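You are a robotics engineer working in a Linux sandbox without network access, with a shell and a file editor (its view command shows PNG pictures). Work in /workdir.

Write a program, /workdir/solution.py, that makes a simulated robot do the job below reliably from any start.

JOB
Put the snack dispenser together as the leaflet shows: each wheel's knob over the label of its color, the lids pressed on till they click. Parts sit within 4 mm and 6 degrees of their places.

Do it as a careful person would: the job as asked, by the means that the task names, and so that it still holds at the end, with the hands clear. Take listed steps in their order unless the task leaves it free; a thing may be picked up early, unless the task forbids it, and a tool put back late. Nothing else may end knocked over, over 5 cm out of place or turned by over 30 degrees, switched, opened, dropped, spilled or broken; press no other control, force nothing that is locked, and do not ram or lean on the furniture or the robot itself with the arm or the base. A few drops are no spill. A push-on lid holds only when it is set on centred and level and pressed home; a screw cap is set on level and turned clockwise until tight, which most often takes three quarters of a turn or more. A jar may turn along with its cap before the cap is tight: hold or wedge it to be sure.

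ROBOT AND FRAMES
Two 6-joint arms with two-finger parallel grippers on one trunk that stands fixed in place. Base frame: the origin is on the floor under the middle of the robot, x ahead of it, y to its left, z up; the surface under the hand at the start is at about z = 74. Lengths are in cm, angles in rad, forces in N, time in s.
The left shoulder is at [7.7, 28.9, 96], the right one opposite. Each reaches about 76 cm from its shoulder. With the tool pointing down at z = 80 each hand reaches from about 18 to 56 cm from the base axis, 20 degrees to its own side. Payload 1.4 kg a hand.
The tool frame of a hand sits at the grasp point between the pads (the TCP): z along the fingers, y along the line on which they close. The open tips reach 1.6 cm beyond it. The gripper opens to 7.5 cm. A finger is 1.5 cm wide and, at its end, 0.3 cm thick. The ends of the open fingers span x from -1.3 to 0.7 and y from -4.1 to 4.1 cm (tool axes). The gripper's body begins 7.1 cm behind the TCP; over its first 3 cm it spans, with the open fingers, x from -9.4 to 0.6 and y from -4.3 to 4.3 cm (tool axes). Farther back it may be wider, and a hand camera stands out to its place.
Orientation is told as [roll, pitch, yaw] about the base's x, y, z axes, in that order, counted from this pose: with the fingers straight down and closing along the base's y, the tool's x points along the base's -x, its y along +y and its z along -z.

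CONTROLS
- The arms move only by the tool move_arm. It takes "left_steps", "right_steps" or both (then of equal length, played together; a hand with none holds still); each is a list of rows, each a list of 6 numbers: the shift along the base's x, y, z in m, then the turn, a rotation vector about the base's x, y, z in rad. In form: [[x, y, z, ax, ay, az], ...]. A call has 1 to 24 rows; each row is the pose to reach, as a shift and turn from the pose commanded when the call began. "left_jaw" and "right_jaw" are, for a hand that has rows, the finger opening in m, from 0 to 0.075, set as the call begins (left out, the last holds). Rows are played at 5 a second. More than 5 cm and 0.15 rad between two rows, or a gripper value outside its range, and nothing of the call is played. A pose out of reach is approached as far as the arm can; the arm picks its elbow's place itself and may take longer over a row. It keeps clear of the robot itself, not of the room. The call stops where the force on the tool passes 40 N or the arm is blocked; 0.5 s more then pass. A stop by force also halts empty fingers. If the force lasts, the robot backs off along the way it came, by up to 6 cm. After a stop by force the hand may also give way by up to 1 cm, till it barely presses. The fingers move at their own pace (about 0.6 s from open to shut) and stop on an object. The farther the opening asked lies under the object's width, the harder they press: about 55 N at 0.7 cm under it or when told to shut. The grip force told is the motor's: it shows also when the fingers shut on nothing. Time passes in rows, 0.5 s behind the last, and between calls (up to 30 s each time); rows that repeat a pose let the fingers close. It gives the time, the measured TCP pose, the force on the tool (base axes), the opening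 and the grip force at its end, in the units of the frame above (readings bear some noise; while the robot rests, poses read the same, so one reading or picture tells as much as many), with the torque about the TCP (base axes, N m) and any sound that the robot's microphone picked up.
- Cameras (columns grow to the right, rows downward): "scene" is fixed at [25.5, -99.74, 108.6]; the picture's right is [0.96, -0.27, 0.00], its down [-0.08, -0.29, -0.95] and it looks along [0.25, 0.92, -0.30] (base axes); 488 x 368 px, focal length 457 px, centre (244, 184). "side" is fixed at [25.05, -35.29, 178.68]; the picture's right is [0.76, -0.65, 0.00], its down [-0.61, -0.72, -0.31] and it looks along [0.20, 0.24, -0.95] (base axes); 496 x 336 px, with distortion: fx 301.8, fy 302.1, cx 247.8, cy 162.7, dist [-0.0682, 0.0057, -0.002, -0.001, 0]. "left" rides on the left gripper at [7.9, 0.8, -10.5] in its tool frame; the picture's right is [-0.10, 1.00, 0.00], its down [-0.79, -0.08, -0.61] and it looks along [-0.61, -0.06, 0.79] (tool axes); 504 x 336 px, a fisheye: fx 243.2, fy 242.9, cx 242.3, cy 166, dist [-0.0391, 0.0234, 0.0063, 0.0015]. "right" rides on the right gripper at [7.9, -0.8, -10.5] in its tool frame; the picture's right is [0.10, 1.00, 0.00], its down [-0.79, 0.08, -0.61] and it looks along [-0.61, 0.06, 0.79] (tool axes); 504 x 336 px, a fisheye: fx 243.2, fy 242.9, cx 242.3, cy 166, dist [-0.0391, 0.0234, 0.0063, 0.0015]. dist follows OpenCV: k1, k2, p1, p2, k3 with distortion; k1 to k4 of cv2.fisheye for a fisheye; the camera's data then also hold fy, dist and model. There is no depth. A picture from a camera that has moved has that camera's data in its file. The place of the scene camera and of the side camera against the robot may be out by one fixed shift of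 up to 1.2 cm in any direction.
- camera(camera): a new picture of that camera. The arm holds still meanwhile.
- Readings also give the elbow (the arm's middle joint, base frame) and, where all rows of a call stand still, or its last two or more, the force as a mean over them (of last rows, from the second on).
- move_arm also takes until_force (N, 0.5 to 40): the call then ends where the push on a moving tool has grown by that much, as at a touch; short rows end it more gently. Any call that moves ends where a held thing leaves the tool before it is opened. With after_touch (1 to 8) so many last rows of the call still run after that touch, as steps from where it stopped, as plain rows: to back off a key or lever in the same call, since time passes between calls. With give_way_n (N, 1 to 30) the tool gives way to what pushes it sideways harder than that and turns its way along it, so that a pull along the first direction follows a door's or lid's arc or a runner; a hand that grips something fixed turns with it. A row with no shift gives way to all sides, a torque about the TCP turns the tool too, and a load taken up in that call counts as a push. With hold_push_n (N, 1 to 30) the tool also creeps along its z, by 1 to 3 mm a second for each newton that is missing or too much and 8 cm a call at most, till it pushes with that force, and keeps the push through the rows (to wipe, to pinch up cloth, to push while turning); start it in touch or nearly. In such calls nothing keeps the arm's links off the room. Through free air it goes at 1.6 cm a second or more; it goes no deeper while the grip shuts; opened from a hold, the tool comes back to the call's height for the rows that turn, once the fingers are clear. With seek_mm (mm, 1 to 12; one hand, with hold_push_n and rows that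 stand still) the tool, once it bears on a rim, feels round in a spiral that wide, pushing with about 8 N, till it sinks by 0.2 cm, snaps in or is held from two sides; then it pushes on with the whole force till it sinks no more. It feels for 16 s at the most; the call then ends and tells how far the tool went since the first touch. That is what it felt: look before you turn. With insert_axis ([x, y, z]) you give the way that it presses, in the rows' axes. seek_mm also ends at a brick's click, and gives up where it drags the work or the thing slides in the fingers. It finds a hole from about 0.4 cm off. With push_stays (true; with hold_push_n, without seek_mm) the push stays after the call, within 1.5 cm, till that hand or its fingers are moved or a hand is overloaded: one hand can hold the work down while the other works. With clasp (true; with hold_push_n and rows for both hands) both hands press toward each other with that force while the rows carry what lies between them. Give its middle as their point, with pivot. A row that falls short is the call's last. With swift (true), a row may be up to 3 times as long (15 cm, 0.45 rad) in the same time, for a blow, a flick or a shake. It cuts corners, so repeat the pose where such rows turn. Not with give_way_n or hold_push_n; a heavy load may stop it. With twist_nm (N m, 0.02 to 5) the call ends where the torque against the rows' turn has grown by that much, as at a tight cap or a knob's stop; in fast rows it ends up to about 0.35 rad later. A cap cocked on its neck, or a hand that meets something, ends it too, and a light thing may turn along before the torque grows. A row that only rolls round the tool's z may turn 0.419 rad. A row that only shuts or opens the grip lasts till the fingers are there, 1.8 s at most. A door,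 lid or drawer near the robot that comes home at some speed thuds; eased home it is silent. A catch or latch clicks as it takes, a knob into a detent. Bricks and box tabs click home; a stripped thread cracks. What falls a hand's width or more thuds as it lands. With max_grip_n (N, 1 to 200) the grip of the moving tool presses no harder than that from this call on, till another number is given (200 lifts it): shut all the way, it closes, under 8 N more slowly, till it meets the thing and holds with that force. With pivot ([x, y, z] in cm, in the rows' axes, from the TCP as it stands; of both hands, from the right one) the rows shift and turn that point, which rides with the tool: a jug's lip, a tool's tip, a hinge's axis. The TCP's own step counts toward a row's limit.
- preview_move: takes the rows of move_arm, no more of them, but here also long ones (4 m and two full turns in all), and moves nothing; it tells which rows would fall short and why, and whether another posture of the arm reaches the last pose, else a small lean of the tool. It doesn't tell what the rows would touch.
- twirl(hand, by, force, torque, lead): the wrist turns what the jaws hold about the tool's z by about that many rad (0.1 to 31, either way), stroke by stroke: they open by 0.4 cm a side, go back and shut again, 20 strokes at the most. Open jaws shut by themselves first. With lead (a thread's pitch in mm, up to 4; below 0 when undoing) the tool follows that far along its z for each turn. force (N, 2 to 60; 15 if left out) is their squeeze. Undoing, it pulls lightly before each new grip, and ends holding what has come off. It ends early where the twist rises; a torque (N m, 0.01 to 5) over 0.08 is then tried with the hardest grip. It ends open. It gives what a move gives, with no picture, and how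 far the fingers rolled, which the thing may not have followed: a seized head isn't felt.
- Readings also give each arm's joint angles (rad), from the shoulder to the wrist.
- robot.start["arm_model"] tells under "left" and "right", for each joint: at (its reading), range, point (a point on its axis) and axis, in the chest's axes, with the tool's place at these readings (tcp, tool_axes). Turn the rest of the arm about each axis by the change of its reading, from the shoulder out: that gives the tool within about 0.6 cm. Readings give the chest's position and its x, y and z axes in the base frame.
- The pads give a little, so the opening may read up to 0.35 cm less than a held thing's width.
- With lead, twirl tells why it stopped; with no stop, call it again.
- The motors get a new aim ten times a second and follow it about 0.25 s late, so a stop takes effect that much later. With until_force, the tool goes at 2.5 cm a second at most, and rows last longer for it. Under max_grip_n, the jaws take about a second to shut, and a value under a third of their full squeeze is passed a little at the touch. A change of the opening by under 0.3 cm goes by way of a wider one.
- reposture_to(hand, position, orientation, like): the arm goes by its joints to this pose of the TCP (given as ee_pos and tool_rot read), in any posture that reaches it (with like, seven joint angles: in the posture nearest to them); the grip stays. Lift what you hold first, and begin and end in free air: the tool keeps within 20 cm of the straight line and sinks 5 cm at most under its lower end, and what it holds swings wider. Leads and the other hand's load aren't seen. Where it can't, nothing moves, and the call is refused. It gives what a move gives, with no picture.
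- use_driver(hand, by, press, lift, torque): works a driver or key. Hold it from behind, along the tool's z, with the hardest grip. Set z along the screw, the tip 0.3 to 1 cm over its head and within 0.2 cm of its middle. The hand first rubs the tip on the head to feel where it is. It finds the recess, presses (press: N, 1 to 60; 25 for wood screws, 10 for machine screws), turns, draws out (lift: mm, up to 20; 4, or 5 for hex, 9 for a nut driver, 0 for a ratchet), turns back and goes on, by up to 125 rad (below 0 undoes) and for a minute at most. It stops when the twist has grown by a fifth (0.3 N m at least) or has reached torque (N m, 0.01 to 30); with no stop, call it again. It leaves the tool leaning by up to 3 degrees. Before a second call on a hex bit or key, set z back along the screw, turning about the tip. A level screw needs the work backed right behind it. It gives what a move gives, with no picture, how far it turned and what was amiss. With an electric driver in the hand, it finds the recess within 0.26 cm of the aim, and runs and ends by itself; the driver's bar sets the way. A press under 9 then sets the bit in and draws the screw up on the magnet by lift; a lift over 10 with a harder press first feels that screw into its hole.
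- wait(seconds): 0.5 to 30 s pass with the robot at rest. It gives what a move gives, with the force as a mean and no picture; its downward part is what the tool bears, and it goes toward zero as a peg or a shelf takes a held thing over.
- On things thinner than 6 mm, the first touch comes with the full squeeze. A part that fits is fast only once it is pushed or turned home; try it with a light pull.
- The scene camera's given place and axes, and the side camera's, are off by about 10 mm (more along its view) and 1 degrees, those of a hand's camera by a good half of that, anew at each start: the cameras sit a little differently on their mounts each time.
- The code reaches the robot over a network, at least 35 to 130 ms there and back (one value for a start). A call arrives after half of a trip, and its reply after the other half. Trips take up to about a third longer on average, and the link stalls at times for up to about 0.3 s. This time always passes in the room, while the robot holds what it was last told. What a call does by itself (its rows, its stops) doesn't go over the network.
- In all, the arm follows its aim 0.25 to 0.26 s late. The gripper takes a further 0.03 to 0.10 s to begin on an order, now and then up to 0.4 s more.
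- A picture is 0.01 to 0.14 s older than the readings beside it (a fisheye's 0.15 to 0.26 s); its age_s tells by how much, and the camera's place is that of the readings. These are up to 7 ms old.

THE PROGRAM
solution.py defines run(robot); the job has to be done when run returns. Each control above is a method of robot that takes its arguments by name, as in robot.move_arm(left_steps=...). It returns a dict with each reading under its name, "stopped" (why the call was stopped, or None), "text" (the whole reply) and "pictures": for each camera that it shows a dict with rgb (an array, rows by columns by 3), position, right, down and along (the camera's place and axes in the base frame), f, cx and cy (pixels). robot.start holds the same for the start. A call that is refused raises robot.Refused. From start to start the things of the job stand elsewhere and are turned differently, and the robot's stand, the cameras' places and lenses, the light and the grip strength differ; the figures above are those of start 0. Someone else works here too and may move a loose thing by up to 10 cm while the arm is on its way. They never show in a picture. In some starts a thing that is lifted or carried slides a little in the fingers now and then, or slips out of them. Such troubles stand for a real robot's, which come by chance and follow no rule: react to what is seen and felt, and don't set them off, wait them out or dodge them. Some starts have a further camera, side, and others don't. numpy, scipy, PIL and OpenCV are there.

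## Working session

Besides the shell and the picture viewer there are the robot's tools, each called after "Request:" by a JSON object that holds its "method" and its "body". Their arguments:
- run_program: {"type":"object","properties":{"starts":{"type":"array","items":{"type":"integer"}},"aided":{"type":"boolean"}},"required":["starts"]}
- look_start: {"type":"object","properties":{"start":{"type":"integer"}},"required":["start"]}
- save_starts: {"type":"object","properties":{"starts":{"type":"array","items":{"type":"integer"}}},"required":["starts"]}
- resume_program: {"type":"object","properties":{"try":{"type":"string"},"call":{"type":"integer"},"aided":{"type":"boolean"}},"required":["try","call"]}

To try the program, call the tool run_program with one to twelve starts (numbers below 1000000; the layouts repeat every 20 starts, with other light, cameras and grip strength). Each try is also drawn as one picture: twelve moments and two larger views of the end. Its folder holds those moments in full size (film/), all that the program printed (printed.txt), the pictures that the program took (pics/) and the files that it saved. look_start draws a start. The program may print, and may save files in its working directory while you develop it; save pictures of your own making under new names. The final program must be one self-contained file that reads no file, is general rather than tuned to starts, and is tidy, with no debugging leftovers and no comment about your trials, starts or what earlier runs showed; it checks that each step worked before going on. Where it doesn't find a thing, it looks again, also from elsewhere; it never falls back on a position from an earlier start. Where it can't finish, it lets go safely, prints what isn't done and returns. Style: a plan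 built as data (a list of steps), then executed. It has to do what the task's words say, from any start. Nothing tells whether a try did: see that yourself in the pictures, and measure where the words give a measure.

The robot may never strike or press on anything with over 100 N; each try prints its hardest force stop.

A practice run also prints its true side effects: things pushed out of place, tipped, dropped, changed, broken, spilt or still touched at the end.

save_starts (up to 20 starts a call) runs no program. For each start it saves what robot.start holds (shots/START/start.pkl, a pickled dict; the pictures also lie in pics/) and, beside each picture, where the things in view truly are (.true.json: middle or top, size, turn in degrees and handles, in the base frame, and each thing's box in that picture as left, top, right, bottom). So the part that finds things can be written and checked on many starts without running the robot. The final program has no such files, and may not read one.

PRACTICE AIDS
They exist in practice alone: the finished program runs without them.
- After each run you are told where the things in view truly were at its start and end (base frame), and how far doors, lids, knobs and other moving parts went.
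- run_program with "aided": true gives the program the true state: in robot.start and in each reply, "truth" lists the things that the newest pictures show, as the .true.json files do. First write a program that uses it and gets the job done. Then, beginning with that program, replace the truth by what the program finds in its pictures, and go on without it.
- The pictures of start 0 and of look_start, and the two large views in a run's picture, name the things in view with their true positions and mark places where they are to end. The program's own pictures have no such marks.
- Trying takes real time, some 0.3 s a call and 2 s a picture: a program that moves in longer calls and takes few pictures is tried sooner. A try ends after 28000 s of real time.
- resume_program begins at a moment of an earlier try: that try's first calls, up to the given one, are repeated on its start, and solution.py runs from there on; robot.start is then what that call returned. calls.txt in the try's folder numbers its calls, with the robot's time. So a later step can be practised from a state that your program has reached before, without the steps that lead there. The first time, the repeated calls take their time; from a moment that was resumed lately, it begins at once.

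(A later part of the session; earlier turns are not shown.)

```bash
cd /workdir; ls; ls dev dev/src; wc -l dev/*.py dev/src/*; cat dev/src/1_geom.py
```

```text
dev
km.py
lay.py
pics
runs
shots
solution.py
start0
v
dev:
P.pkl
am.py
am2.py
ba.py
base0.py
cams.pkl
crop.py
ex1.py
ex2.py
ex3.py
ex4.py
fing.py
src
t1.py
t2.py
t3.py
vis0.py

dev/src:
1_geom.py
   37 dev/am.py
   23 dev/am2.py
   61 dev/ba.py
   86 dev/base0.py
   13 dev/crop.py
   13 dev/ex1.py
   22 dev/ex2.py
   17 dev/ex3.py
   19 dev/ex4.py
   40 dev/fing.py
    9 dev/t1.py
    8 dev/t2.py
   14 dev/t3.py
  182 dev/vis0.py
  151 dev/src/1_geom.py
  695 total
"""Assembles the snack dispenser.

The hand cameras fit edge models of the parts. A Kalman filter keeps the parts'
poses together with each arm's errors. Lengths are in cm, angles in rad.
"""
import cv2
import numpy as np
from scipy.spatial import ConvexHull
from scipy.spatial.transform import Rotation

TABLE = 74.0
SIDE = {'left': 1.0, 'right': -1.0}
OTHER = {'left': 'right', 'right': 'left'}
DEG = np.pi / 180
UP = np.array([0.0, 0.0, 1.0])


class Trouble(Exception):
    """A step did not work out."""


# ------------------------------------------------------------------ geometry

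def rot(vector):
    return cv2.Rodrigues(np.asarray(vector, float))[0]


def rx(angle):
    return rot([angle, 0, 0])


def ry(angle):
    return rot([0, angle, 0])


def rz(angle):
    return rot([0, 0, angle])


def pose(R=None, p=(0, 0, 0)):
    T = np.eye(4)
    if R is not None:
        T[:3, :3] = R
    T[:3, 3] = p
    return T


def inv(T):
    return pose(T[:3, :3].T, -T[:3, :3].T @ T[:3, 3])


def place(T, points):
    """Points moved by a pose, or by each of a stack of poses."""
    return np.asarray(points, float) @ np.swapaxes(T[..., :3, :3], -1, -2) + T[..., None, :3, 3]


def shifted(T, shift):
    out = T.copy()
    out[..., :3, 3] += shift
    return out


def twist(T, step):
    """T shifted by step[:3] and turned about its own origin by step[3:]."""
    return pose(rot(step[3:]) @ T[:3, :3], T[:3, 3] + step[:3])


def gap(A, B):
    """The twist that takes B to A."""
    return np.r_[A[:3, 3] - B[:3, 3], Rotation.from_matrix(A[:3, :3] @ B[:3, :3].T).as_rotvec()]


def lever(arm):
    """Carries a twist over to a point that lies `arm` away."""
    A = np.eye(6)
    A[:3, 3:] = np.cross(arm, np.eye(3))
    return A


def unit(v):
    return v / (np.linalg.norm(v, axis=-1, keepdims=True) + 1e-12)


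def norm(v):
    return np.linalg.norm(v, axis=-1)


def yaw_of(T):
    return np.arctan2(T[1, 0], T[0, 0])


def wrap(angle):
    return (angle + np.pi) % (2 * np.pi) - np.pi


# ---------------------------------------------------------------- kinematics

DOWN = np.diag([-1.0, 1.0, -1.0])
FLANGE = np.array([[0.0, 0, 1], [0, 1, 0], [-1, 0, 0]])
UPPER, FORE, KINK = 26.4, np.hypot(24.5, 6), np.arctan2(24.5, 6)
WRIST, HAND = 7.4, np.array([16.63, 0, -4.4])
JOINT_LOW = np.array([-2.5, -1.53, -KINK, -1.535, -1.535, -2.059])
JOINT_HIGH = np.array([2.5, 2.05, 1.48, 1.535, 1.535, 2.059])


def shoulder(hand):
    return np.array([6.0, 30.0 * SIDE[hand], 96.0])


def forward(hand, q):
    """Tool pose for: base yaw, shoulder, elbow, wrist pitch, wrist yaw, roll."""
    R = rz(q[0])
    p = shoulder(hand) + R @ [2, 0, 0]
    for angle, link in zip(q[1:4], ([0, 0, UPPER], [24.5, 0, 6], [WRIST, 0, 0])):
        R = R @ ry(angle)
        p = p + R @ link
    R = R @ rz(q[4]) @ rx(q[5])
    return pose(R @ FLANGE, p + R @ HAND)


def inverse(hand, T):
    """Joint angles for a pose or a stack of poses; the elbow is straight where out of reach."""
    R = T[..., :3, :3] @ FLANGE.T
    w = T[..., :3, 3] - R @ HAND - shoulder(hand)
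    yaw = np.arctan2(w[..., 1], w[..., 0])
    c, s = np.cos(yaw)[..., None], np.sin(yaw)[..., None]
    out, across = c * R[..., 0, :] + s * R[..., 1, :], c * R[..., 1, :] - s * R[..., 0, :]
    pitch = np.arctan2(-R[..., 2, 0], out[..., 0])
    r = np.hypot(w[..., 0], w[..., 1]) - 2 - WRIST * np.cos(pitch)
    h = w[..., 2] + WRIST * np.sin(pitch)
    bend = np.arccos(np.clip((r * r + h * h - UPPER ** 2 - FORE ** 2) / (2 * UPPER * FORE), -1, 1))
    lean = np.arctan2(r, h) - np.arctan2(FORE * np.sin(bend), UPPER + FORE * np.cos(bend))
    return np.stack([yaw, lean, bend - KINK, pitch - lean - bend + KINK,
                     np.arcsin(np.clip(across[..., 0], -1, 1)),
                     np.arctan2(-across[..., 2], across[..., 1])], -1)


def tool_pose(point, heading, tilt, roll=0.0):
    """Fingers down, leant by `tilt` so that they point toward `heading`."""
    return pose(rz(heading) @ ry(-tilt) @ DOWN @ rz(roll), point)


def read_pose(reply, hand):
    R = Rotation.from_euler('xyz', reply[hand + '_tool_rot']).as_matrix()
    return pose(R @ DOWN, reply[hand + '_ee_pos'])


def read_joints(reply, hand):
    j, s = reply[hand + '_joint angles'], SIDE[hand]
    return np.array([-s * j[0], j[1], j[3] - np.pi / 2, j[4], s * (j[5] - np.pi / 2), -s * j[6]])
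```

```bash
cd /workdir; cat dev/vis0.py
```

```text
exec(open('/workdir/dev/base0.py').read())
from scipy.spatial import ConvexHull
def place(T,X): return X@T[:3,:3].T+T[:3,3]
def flat(x,y,yaw,z=74.): return pose(rz(yaw),(x,y,z))
def unit(v): return v/np.linalg.norm(v,axis=-1,keepdims=True)
class Shape:
    def __init__(s): s.rows=[]; s.solids=[]; s.T=np.eye(4)
    def line(s,a,b,lit=(0,0,0),radius=0.,gap=.35):
        a,b=place(s.T,np.array([a,b],float)); L=np.linalg.norm(b-a); n=max(1,int((L-.3)/gap+.013))
        for t in .5+(np.arange(n)-(n-1)/2)/n*max(L-.3,0)/L: s.rows.append(np.r_[a+t*(b-a),(b-a)/L,s.T[:3,:3]@lit,radius])
    def arc(s,c,r,lit=0,a0=0,a1=2*np.pi,n=None):
        n=n or max(12,int(r*(a1-a0)/.35+.013))
        for a in a0+(np.arange(n)+.5)/n*(a1-a0):
            u=np.array([np.cos(a),np.sin(a),0]); R=s.T[:3,:3]
            s.rows.append(np.r_[place(s.T,c+r*u),R@[-u[1],u[0],0],R@u*lit,0])
    def rect(s,c,hx,hy,lit=0,r=0.):
        c=np.array(c,float)
        for k,(a,b) in enumerate([(hx,hy),(hy,hx)]*2):
            R=rz(k*np.pi/2); s.line(c+R@[a,r-b,0],c+R@[a,b-r,0],R[:,0]*lit)
            if r: s.arc(c+R@[a-r,b-r,0],r,lit,k*np.pi/2,(k+1)*np.pi/2,4)
    def posts(s,hx,hy,z0,z1):
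        for x in (-hx,hx):
            for y in (-hy,hy): s.line((x,y,z0),(x,y,z1))
    def rod(s,x,y,r,z0,z1,solid=True):
        for k in (-r,r): s.line((x,y,z0),(x,y,z1),radius=k)
        if solid: s.hull([(x+r*np.cos(a),y+r*np.sin(a),z) for a in np.arange(8)*np.pi/4 for z in (z0,z1)])
    def hull(s,pts):
        e=ConvexHull(place(s.T,np.array(pts,float))).equations
        s.solids.append(e[np.unique(e.round(4),axis=0,return_index=True)[1]])
    def block(s,x0,x1,y0,y1,z0,z1): s.hull([(x,y,z) for x in(x0,x1) for y in(y0,y1) for z in(z0,z1)])
    def slab(s,hx,hy,r,z0,z1):
        s.hull([(i*(hx-a),j*(hy-b),z) for i in(-1,1) for j in(-1,1) for a,b in((0,r),(r,0)) for z in(z0,z1)])
    def done(s):
        a=np.array(s.rows); s.pts,s.dirs,s.lit,s.radius=a[:,:3],a[:,3:6],a[:,6:9],a[:,9]
        k=max([len(e) for e in s.solids]+[1])
        s.planes=np.array([np.vstack([e]+[e[:1]]*(k-len(e))) for e in s.solids]).reshape(-1,k,4)
        return s
P0=dict(f_z0=.1,b_z0=.1,b_bev=0.,k_z0=.1,c_zb=0.05,n_zb=0.05,f_h=1.8,f_r=1.8,f_sx=10.5,f_sy=0.,f_R=1.55,f_ri=1.15,f_lx0=.5,f_lx1=8.5,f_ly0=-5.8,f_ly1=-3.2,f_hx=13,f_hy=6.5,f_top=3.8,f_bev=0.1,
 b_hx=12.5,b_hy=2.8,b_r=1.2,b_hr=.7,b_sx=10.5,b_qx=4.5,b_qa=2.,b_qb=2.,b_h=1.6,
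 l_r=1.,l_s=8.5,l_pr=.55,l_top=10.3,k_hx=6.5,k_hy=2.8,k_h=2.6,
 c_hx=2.8,c_hy=2.6,c_t=.3,c_z0=2.2,c_sx=1.9,c_sy=1.9,c_w=.45,c_zs=5.,c_ch=.5,c_top=8.8,
 n_hx=4.2,n_hy=2.9,n_t=.3,n_rim=10.4,n_z0=1.,n_nx=2.3,n_ny=2.1,n_top=11.2,n_bx=4.2,n_by=2.9,n_ix=2.,n_iy=1.8,n_zi=1.3,
 d_hx=4.3,d_hy=3.,d_z0=.6,d_z1=1.,d_r=1.,d_r0=.85,d_top=2.65,d_px=3.9,d_py=2.6,
 w_R=2.1,w_p0=-1.25,w_p1=2.85,w_k0=-3.75,w_k1=-2.45,w_kr=1.3,w_ar=.35,w_t=.12,w_end=3.75)
def build(P):
    g=type('P',(),P); S={}
    s=Shape(); s.slab(g.f_hx,g.f_hy,g.f_r,0,g.f_h); s.rect((0,0,g.f_h),g.f_hx-g.f_bev,g.f_hy-g.f_bev,1,g.f_r); s.rect((0,0,g.f_z0),g.f_hx,g.f_hy,1,g.f_r)
    for k in(-1,1):
        c=(k*g.f_sx,g.f_sy,g.f_top); s.rod(c[0],c[1],g.f_R,g.f_h,g.f_top); s.arc(c,g.f_R); s.arc(c,g.f_ri,1); s.arc((c[0],c[1],g.f_h),g.f_R,1)
        s.rect((k*(g.f_lx0+g.f_lx1)/2,(g.f_ly0+g.f_ly1)/2,g.f_h),(g.f_lx1-g.f_lx0)/2,(g.f_ly1-g.f_ly0)/2,-1)
    S['foot']=s.done()
    s=Shape(); s.slab(g.b_hx,g.b_hy,g.b_r,0,g.b_h)
    s.rect((0,0,g.b_z0),g.b_hx,g.b_hy,0,g.b_r); s.rect((0,0,g.b_h),g.b_hx-g.b_bev,g.b_hy-g.b_bev,0,g.b_r)
    for k in(-1,1): s.arc((k*g.b_sx,0,g.b_h),g.b_hr,1); s.rect((k*g.b_qx,0,g.b_h),g.b_qa,g.b_qb,1)
    S['bridge']=s.done()
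    s=Shape(); s.block(-g.k_hx,g.k_hx,-g.k_hy,g.k_hy,0,g.k_h); s.posts(g.k_hx,g.k_hy,0,g.k_h)
    for z in(g.k_z0,g.k_h): s.rect((0,0,z),g.k_hx,g.k_hy)
    S['block']=s.done()
    s=Shape(); s.rod(0,0,g.l_r,0,g.l_s); s.rod(0,0,g.l_pr,g.l_s,g.l_top); s.arc((0,0,g.l_s),g.l_r); s.arc((0,0,g.l_top),g.l_pr*.8); s.arc((0,0,0),g.l_r)
    S['leg']=s.done()
    s=Shape(); hx,hy,t,w,top=g.c_hx,g.c_hy,g.c_t,g.c_w,g.c_top
    s.block(-g.c_sx,g.c_sx,-g.c_sy,g.c_sy,0,g.c_z0); s.block(-hx,hx,-hy,hy,g.c_z0,g.c_zs)
    s.posts(g.c_sx,g.c_sy,0,g.c_z0); s.rect((0,0,g.c_zb),g.c_sx,g.c_sy); s.posts(hx,hy,g.c_z0,top); s.rect((0,0,g.c_z0),hx,hy)
    for i in(-1,1):
        s.block(i*hx,i*(hx-t),-hy,hy,g.c_zs,top)
        s.line((i*hx,-hy,top),(i*hx,hy,top),(-i,0,0)); s.line((i*(hx-t),t-hy,top),(i*(hx-t),hy-t,top),(i,0,0))
        s.line((-w,i*hy,g.c_zs),(w,i*hy,g.c_zs))
        for j in(-1,1):
            s.block(i*w,i*hx,j*hy,j*(hy-t),g.c_zs,top)
            s.line((i*(w+g.c_ch),j*hy,top),(i*hx,j*hy,top),(0,-j,0)); s.line((i*(w+g.c_ch),j*(hy-t),top),(i*(hx-t),j*(hy-t),top),(0,j,0))
            s.line((i*w,j*hy,g.c_zs),(i*w,j*hy,top-g.c_ch*1.5)); s.line((i*w,j*(hy-t),g.c_zs),(i*w,j*(hy-t),top-g.c_ch*1.5))
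    S['chute']=s.done()
    s=Shape(); hx,hy,t,top=g.n_hx,g.n_hy,g.n_t,g.n_top
    for i in(-1,1): s.block(i*hx,i*(hx-t),-hy,hy,g.n_rim,top); s.block(-hx,hx,i*hy,i*(hy-t),g.n_rim,top)
    s.rect((0,0,top),hx,hy,-1); s.rect((0,0,top),hx-t,hy-t,1); s.rect((0,0,g.n_rim),hx,hy); s.rect((0,0,g.n_rim),hx-t,hy-t)
    s.posts(g.n_bx,g.n_by,g.n_z0,g.n_rim); s.rect((0,0,g.n_z0),g.n_bx,g.n_by); s.rect((0,0,g.n_zb),g.n_nx,g.n_ny); s.rect((0,0,g.n_zi),g.n_ix,g.n_iy)
    S['canister']=s.done()
    s=Shape(); s.block(-g.d_hx,g.d_hx,-g.d_hy,g.d_hy,g.d_z0,g.d_z1); s.block(-g.d_px,g.d_px,-g.d_py,g.d_py,0,g.d_z0)
    s.rect((0,0,g.d_z1),g.d_hx,g.d_hy,1); s.rect((0,0,g.d_z0),g.d_hx,g.d_hy,1); s.rect((0,0,0),g.d_px,g.d_py,1); s.rod(0,0,g.d_r0,g.d_z1,g.d_top-.3); s.arc((0,0,g.d_top),g.d_r,-1); s.arc((0,0,g.d_z1),g.d_r0,1)
    S['lid']=s.done()
    for name,n in(('green',6),('orange',4)):
        s=Shape(); s.T=pose(rx(-np.pi/2))
        s.rod(0,0,g.w_kr,g.w_k0,g.w_k1); s.arc((0,0,g.w_k0),g.w_kr); s.arc((0,0,g.w_k1),g.w_kr)
        s.rod(0,0,g.w_ar,g.w_k1,g.w_p0); s.rod(0,0,g.w_ar,g.w_p1,g.w_end); s.arc((0,0,g.w_end),g.w_ar)
        for k in range(n):
            s.T=pose(rx(-np.pi/2)@rz(np.pi/2+np.pi/n+2*np.pi*k/n)); s.block(0,g.w_R,-g.w_t,g.w_t,g.w_p0,g.w_p1)
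            for y in(-g.w_t,g.w_t): s.line((g.w_R,y,g.w_p0),(g.w_R,y,g.w_p1))
            for z in(g.w_p0,g.w_p1): s.line((.7,0,z),(g.w_R,0,z))
        S[name]=s.done()
    return S
def hand_shape(w):
    s=Shape(); s.line((0,0,0),(0,0,1))
    for k in(-1,1):
        s.hull([(x,k*(w/2+y),z) for x,y,z in[(.9,-.2,2),(-.8,-.2,2),(.9,.7,2),(-.8,.7,2),(1,-.2,-7),(1,3.4,-7),(-7,-.2,-7),(-7,3.4,-7),(1,3.4,-5)]])
    s.block(-9.5,1.5,-6,6,-14,-6.3)
    return s.done()
class View:
    def __init__(s,pic):
        s.T=pose(Rot.from_matrix(np.array([pic['right'],pic['down'],pic['along']]).T).as_matrix(),pic['position']); s.read=s.T.copy()
        s.f=np.array([pic['f'],pic['fy']]); s.c=np.array([pic['cx'],pic['cy']]); s.k=np.array(pic['dist']); s.rgb=pic['rgb']
        im=cv2.GaussianBlur(s.rgb.astype(np.float32),(0,0),.5)
        L=im.mean(2); level=cv2.GaussianBlur(L,(0,0),6)[...,None]+50; im=np.dstack([L,1.*(im[...,0]-im[...,2]),1.5*(im[...,1]-L)])
        s.gx,s.gy=[cv2.Scharr(im,-1,a,b,scale=1/32)/level for a,b in((1,0),(0,1))]
    def pix(s,X):
        c=(X-s.T[:3,3])@s.T[:3,:3]; r=np.hypot(c[...,0],c[...,1])+1e-9; t=np.minimum(np.arctan2(r,c[...,2]),1.5); q=t*t; k=s.k
        return c[...,:2]*(t*(1+q*(k[0]+q*(k[1]+q*(k[2]+q*k[3]))))/r)[...,None]*s.f+s.c
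    def inside(s,uv,m=3): return (uv>m).all(-1)&(uv<np.array(s.rgb.shape[1::-1])-1-m).all(-1)&(np.linalg.norm(uv-s.c,axis=-1)<262)
def hidden(X,eye,bodies):
    out=np.zeros(len(X),bool)
    for sh,T in bodies:
        if not len(sh.planes): continue
        Ti=inv(T); x=place(Ti,X); d=place(Ti,eye)-x
        num=-(sh.planes[...,:3]@x.T+sh.planes[...,3:]+.03); den=sh.planes[...,:3]@d.T; den[abs(den)<1e-9]=1e-9
        t=num/den; out|=(np.maximum(np.where(den<0,t,-9).max(1),0)<np.minimum(np.where(den>0,t,9).min(1),1)).any(0)
    return out
def outline(sh,T,eye):
    X=place(T,sh.pts); D=sh.dirs@T[:3,:3].T
    return X+unit(np.cross(D,X-eye)+1e-9)*sh.radius[:,None],D
def samples(v,sh,T,bodies):
    eye=v.T[:3,3]; X,D=outline(sh,T,eye); uv=v.pix(X); ok=v.inside(uv)&(np.linalg.norm(np.cross(D,unit(X-eye)),axis=1)>.3)
    idx=np.flatnonzero(ok); idx=idx[~hidden(X[idx],eye,bodies)]; X,D,uv=X[idx],D[idx],uv[idx]
    t=unit(v.pix(X+.01*D)-uv); n=np.c_[-t[:,1],t[:,0]]
    g=np.stack([((v.pix(X+.01*e)-uv)*n).sum(1)/.01 for e in np.eye(3)],1)
    return dict(idx=idx,X=X,uv=uv,n=n,g=g,lit=np.sign(((sh.lit[idx]@T[:3,:3].T)*g).sum(1)))
def peaks(v,m,R):
    s=np.arange(-R-.5,R+.6,.5); uv,n=m['uv'],m['n']; t=np.c_[n[:,1],-n[:,0]]; gx=gy=0
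    for o in(-1.3,0,1.3):
        q=((uv+o*t)[:,None]+s[:,None]*n[:,None]).astype(np.float32)
        gx=gx+cv2.remap(v.gx,q,None,cv2.INTER_CUBIC)/3; gy=gy+cv2.remap(v.gy,q,None,cv2.INTER_CUBIC)/3
    a=gx*n[:,0,None,None]+gy*n[:,1,None,None]; b=gx*t[:,0,None,None]+gy*t[:,1,None,None]
    G=np.linalg.norm(a,axis=2); B=np.linalg.norm(b,axis=2)[:,1:-1]; l,c,r=G[:,:-2],G[:,1:-1],G[:,2:]
    w=((c>l)&(c>=r))*c*c/(c*c+.015**2)*np.exp(-(B/(c+1e-6)/.45)**2)
    w*=np.where(a[:,1:-1,0]*m['lit'][:,None]<-.5*c,.15,1)
    return s[1:-1]+.25*np.clip((l-r)/np.minimum(l-2*c+r,-1e-9),-1,1),w
def match(pos,w,d,sig):
    p=w*np.exp(-.5*((pos-d[:,None])/sig)**2); tot=p.sum(1)
    return (p*pos).sum(1)/(tot+1e-9),tot/(tot+.15)
def twist(T,d): return pose(rot(d[3:])@T[:3,:3],T[:3,3]+d[:3])
def gap(A,B): return np.r_[A[:3,3]-B[:3,3],rotvec(A[:3,:3]@B[:3,:3].T)]
def draw(v,bodies,occl=(),z=3):
    o=cv2.resize((255*(v.rgb[:,:,::-1]/255.)**.7).astype(np.uint8),None,fx=z,fy=z,interpolation=cv2.INTER_CUBIC)
    for sh,T in bodies:
        m=samples(v,sh,T,list(bodies)+list(occl))
        if not len(m['uv']): continue
        pos,w=peaks(v,m,3); _,q=match(pos,w,np.zeros(len(pos)),.8)
        for p,k in zip(m['uv'],q): cv2.circle(o,tuple(int(x) for x in ((p+.5)*z-.5)*16),16,(0,255,0) if k>.5 else (0,0,255),-1,cv2.LINE_AA,4)
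    return o
NAMES={'dispenser foot':'foot','bridge board':'bridge','steel leg':'leg','chute':'chute','orange paddle wheel':'orange','green paddle wheel':'green','clear canister':'canister','canister lid':'lid','packing block':'block'}
def true_world(things):
    W=[]
    for t in things:
        if t['name'] not in NAMES: continue
        n=NAMES[t['name']]; z={'leg':74.4,'green':75.88,'orange':75.58}.get(n,74.)
        W.append([n,flat(t['centre'][0],t['centre'][1],np.radians(t['yaw']),z)])
    return W
def edge_maps(v,blur):
    E=[]
    for k in range(8):
        c,s=np.cos(k*np.pi/8),np.sin(k*np.pi/8); a=((v.gx*c+v.gy*s)**2).sum(2); b=((v.gy*c-v.gx*s)**2).sum(2)
        e=np.maximum(a-3*b,0)/(a+.025**2); e=cv2.GaussianBlur(e,(0,0),blur); E.append(e-cv2.blur(e,(21,21)))
    return np.pad(np.array(E),((0,0),(64,64),(64,64)))
def coarse(v,bodies,occl,R=36):
    E=edge_maps(v,2.); T0=v.T.copy(); best=(-9,)
    ms=[samples(v,sh,T,list(bodies)+list(occl)) for sh,T in bodies]; X=np.vstack([m['X'] for m in ms])[::2]; n=np.vstack([m['n'] for m in ms])[::2]
    k=np.round(np.arctan2(n[:,1],n[:,0])/np.pi*8).astype(int)%8
    cands=[]
    for st,rng,cen in((.015,6,None),):
        g=np.arange(-rng,rng+1)*st
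        for a in g:
            for b in g:
                for c in g[2:-2:2]:
                    v.T=T0@pose(rot([a,b,c])); uv=np.clip(np.round(v.pix(X)).astype(int)+64,0,[E.shape[2]-1,E.shape[1]-1])
                    cands.append((E[k,uv[:,1],uv[:,0]].mean(),a,b,c))
    cands.sort(reverse=True); v.T=T0@pose(rot(cands[0][1:])); return cands[0]
def fit_cam(v,bodies,occl,plan=((8,4,2),(4,2,1),(3,1,.7))):
    for R,s0,s1 in plan:
        ms=[samples(v,sh,T,list(bodies)+list(occl)) for sh,T in bodies]; m={k:np.concatenate([a[k] for a in ms]) for k in ms[0]}
        pos,w=peaks(v,m,R); J=-np.c_[m['g'],np.cross(m['X']-v.T[:3,3],m['g'])]; d=np.zeros(6); I=np.diag(1/np.array([2,2,2,.1,.1,.1])**2)
        for sig in np.geomspace(s0,s1,8):
            e,q=match(pos,w,J@d,sig); d=np.linalg.solve((J.T*q)@J+I,(J.T*q)@e-I@gap(v.T,v.read))
        v.T=twist(v.T,d)
    return (q>.5).mean(),np.sqrt((q*(e-J@d)**2).sum()/q.sum()),len(q)
```

```bash
cd /workdir; cat dev/base0.py; cat dev/ex4.py; cat dev/crop.py
```

```text
import numpy as np, cv2, pickle, time
from scipy.spatial.transform import Rotation as Rot
np.set_printoptions(precision=2,suppress=True,linewidth=170)
DOWN=np.diag([-1.,1,-1])
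SIDE={'left':1.,'right':-1.}
def rot(v): return cv2.Rodrigues(np.asarray(v,float))[0]
def rotvec(R): return Rot.from_matrix(R).as_rotvec()
def rx(a): return rot([a,0,0])
def ry(a): return rot([0,a,0])
def rz(a): return rot([0,0,a])
def pose(R=None,p=(0,0,0)):
    T=np.eye(4)
    if R is not None: T[:3,:3]=R
    T[:3,3]=p; return T
def inv(T): return pose(T[:3,:3].T,-T[:3,:3].T@T[:3,3])
TOOL=np.array([[0,0,1.],[0,1,0],[-1,0,0]])
FORE=np.hypot(24.5,6); KINK=np.arctan2(24.5,6)
def fk(hand,q):
    # q: yaw, shoulder, elbow bend, wrist pitch, wrist yaw, roll (own convention)
    R=rz(q[0]); p=np.array([6,30*SIDE[hand],96.])+R@[2,0,0]
    R=R@ry(q[1]); p=p+R@[0,0,26.4]
    R=R@ry(q[2]); p=p+R@[24.5,0,6]
    R=R@ry(q[3]); p=p+R@[7.4,0,0]
    R=R@rz(q[4])@rx(q[5]); p=p+R@[16.63,0,-4.4]
    return pose(R@TOOL,p)
def own_q(hand,j):
    s=SIDE[hand]
    return np.array([-s*j[0],j[1],j[3]-np.pi/2,j[4],s*(j[5]-np.pi/2),-s*j[6]])
LO=np.array([-2.5,-1.53,0.24-np.pi/2,-1.535,-1.535,-2.059]); HI=np.array([2.5,2.05,3.05-np.pi/2,1.535,1.535,2.059])
def ik(hand,T):
    R=T[:3,:3]@TOOL.T; w=T[:3,3]-R@[16.63,0,-4.4]-[6,30*SIDE[hand],96.]
    q0=np.arctan2(w[1],w[0]); R=rz(-q0)@R
    q4=np.arcsin(np.clip(R[1,0],-1,1)); ph=np.arctan2(-R[2,0],R[0,0]); q5=np.arctan2(-R[1,2],R[1,1])
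    r=np.hypot(w[0],w[1])-2-7.4*np.cos(ph); h=w[2]+7.4*np.sin(ph); d=np.hypot(r,h)
    c=(d*d-26.4**2-FORE**2)/(2*26.4*FORE)
    if abs(c)>1: return None
    b=np.arccos(c); q1=np.arctan2(r,h)-np.arctan2(FORE*np.sin(b),26.4+FORE*np.cos(b)); q2=b-KINK
    q=np.array([q0,q1,q2,ph-q1-q2,q4,q5])
    if (q<LO).any() or (q>HI).any(): return None
    return q
def tool_pose(p,az,tilt,roll=0.):
    return pose(rz(az)@ry(-tilt)@DOWN@rz(roll),p)
def read_pose(r,h): return pose(Rot.from_euler('xyz',r[h+'_tool_rot']).as_matrix()@DOWN,r[h+'_ee_pos'])
class Arm:
    def __init__(s,robot):
        s.robot=robot; s.r=robot.start; s.cmd={h:read_pose(s.r,h) for h in SIDE}; s.log=[]
    def meas(s,h): return read_pose(s.r,h)
    def play(s,h,poses,jaw=None,**kw):
        for i in range(0,len(poses),24):
            c=s.cmd[h]; part=poses[i:i+24]
            rows=[list(map(float,np.r_[(T[:3,3]-c[:3,3])/100,rotvec(T[:3,:3]@c[:3,:3].T)])) for T in part]
            a={h+'_steps':rows}
            if jaw is not None: a[h+'_jaw']=jaw/100
            s.r=s.robot.move_arm(**a,**kw); s.cmd[h]=part[-1]
            if s.r['stopped']: print('STOP',s.r['stopped']); return s.r
        return s.r
    def goto(s,h,T,jaw=None,hold=0,**kw):
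        qa=ik(h,s.cmd[h]); qb=ik(h,T)
        if qb is None: print('unreachable',T[:3,3]); return None
        if qa is None: qa=own_q(h,s.r[h+'_joint angles'])
        n=1
        while True:
            P=[s.cmd[h]]+[fk(h,qa+(qb-qa)*(i+1)/n) for i in range(n)]
            if all(np.linalg.norm(a[:3,3]-b[:3,3])<4 and np.linalg.norm(rotvec(a[:3,:3].T@b[:3,:3]))<.13 for a,b in zip(P,P[1:])): break
            n+=1
        return s.play(h,P[1:]+[T]*hold,jaw,**kw)
    def line(s,h,T,step=2.,jaw=None,hold=0,**kw):
        c=s.cmd[h]; d=T[:3,3]-c[:3,3]; v=rotvec(T[:3,:3]@c[:3,:3].T)
        n=int(max(1,np.ceil(np.linalg.norm(d)/step),np.ceil(np.linalg.norm(v)/.12)))
        return s.play(h,[pose(rot(v*(i+1)/n)@c[:3,:3],c[:3,3]+d*(i+1)/n) for i in range(n)]+[T]*hold,jaw,**kw)
    def snap(s,cam,tag=''):
        r=s.robot.camera(camera=cam)
        s.log.append(dict(tag=tag,cam=cam,pic=r['pictures'][cam],r={k:v for k,v in s.r.items() if k not in('pictures',)},truth=r.get('truth'),cmd={h:s.cmd[h].copy() for h in SIDE}))
        return r
    def err(s,h,T=None):
        m=s.meas(h); T=s.cmd[h] if T is None else T
        return np.r_[m[:3,3]-T[:3,3],np.degrees(rotvec(m[:3,:3]@T[:3,:3].T))]
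    def save(s): pickle.dump(s.log,open('log.pkl','wb'))
def view_pose(h,target,dist,elev,az=None,up=0.3):
    # tool pose whose camera sees target 'up' rad above picture centre, from elevation elev
    target=np.array(target,float)
    if az is None: az=np.arctan2(target[1]-30*SIDE[h],target[0]-6)
    d=np.array([np.cos(az)*np.cos(elev),np.sin(az)*np.cos(elev),-np.sin(elev)])
    tilt=np.pi/2-elev+up-np.radians(37.7)
    T=tool_pose([0,0,0],az,tilt); T[:3,3]=target-dist*d-T[:3,:3]@[7.9,.8*SIDE[h],-10.5]
    return T
def run(robot):
    A=Arm(robot); D=np.radians
    A.log.append(dict(tag='truth',truth=robot.start['truth'],start={k:v for k,v in robot.start.items() if k!='pictures'},pics={h:robot.start['pictures'][h] for h in SIDE}))
    V=[((33,33,102),0.05,10,0),((37,13,102),-.5,17,0),((47,36,100),.1,20,.5),((47,15,99),-.35,20,-.5),((30,45,100),.4,8,-.7)]
    order={'left':[0,1,2,3,4],'right':[1,0,3,2,4]}
    for k in range(5):
        P={}
        for h in SIDE:
            (x,y,z),az,t,ro=V[order[h][k]]; s=SIDE[h]; T=tool_pose((x,y*s,z),az*s,D(t),ro*s)
            qa=ik(h,A.cmd[h]); qb=ik(h,T)
            if qa is None: qa=own_q(h,A.r[h+'_joint angles'])
            n=14; P[h]=[fk(h,qa+(qb-qa)*(i+1)/n) for i in range(n)]+[T]
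        a={}
        for h in SIDE:
            c=A.cmd[h]; a[h+'_steps']=[list(map(float,np.r_[(T[:3,3]-c[:3,3])/100,rotvec(T[:3,:3]@c[:3,:3].T)])) for T in P[h]]; a[h+'_jaw']=0.02 if k==0 else 0.0; A.cmd[h]=P[h][-1]
        A.r=robot.move_arm(**a)
        if 'out of reach' in A.r['text']: print(k,A.r['text'][-500:])
        for h in SIDE: A.snap(h,'over')
    A.save()
import pickle,cv2,numpy as np,sys
sys.path.insert(0,'/workdir/dev')
def proj(p,X):
    R=np.array([p['right'],p['down'],p['along']]);c=(np.asarray(X,float)-p['position'])@R.T
    return cv2.fisheye.projectPoints(c.reshape(-1,1,3),np.zeros(3),np.zeros(3),np.array([[p['f'],0,p['cx']],[0,p['fy'],p['cy']],[0,0,1]]),np.array(p['dist']))[0].reshape(-1,2)
def crop(im,c,h,sz,flip=True,gam=1.):
    M=np.array([[sz/(2*h),0,sz/2-c[0]*sz/(2*h)],[0,sz/(2*h),sz/2-c[1]*sz/(2*h)]])
    o=cv2.warpAffine(im[:,:,::-1],M,(sz,sz),flags=cv2.INTER_CUBIC)
    o=(255*(o/255.)**gam).astype(np.uint8)
    return np.ascontiguousarray(o[::-1,::-1] if flip else o)
def tile(ims,n):
    ims=ims+[np.zeros_like(ims[0])]*(-len(ims)%n)
    return np.vstack([np.hstack(ims[i:i+n]) for i in range(0,len(ims),n)])
```

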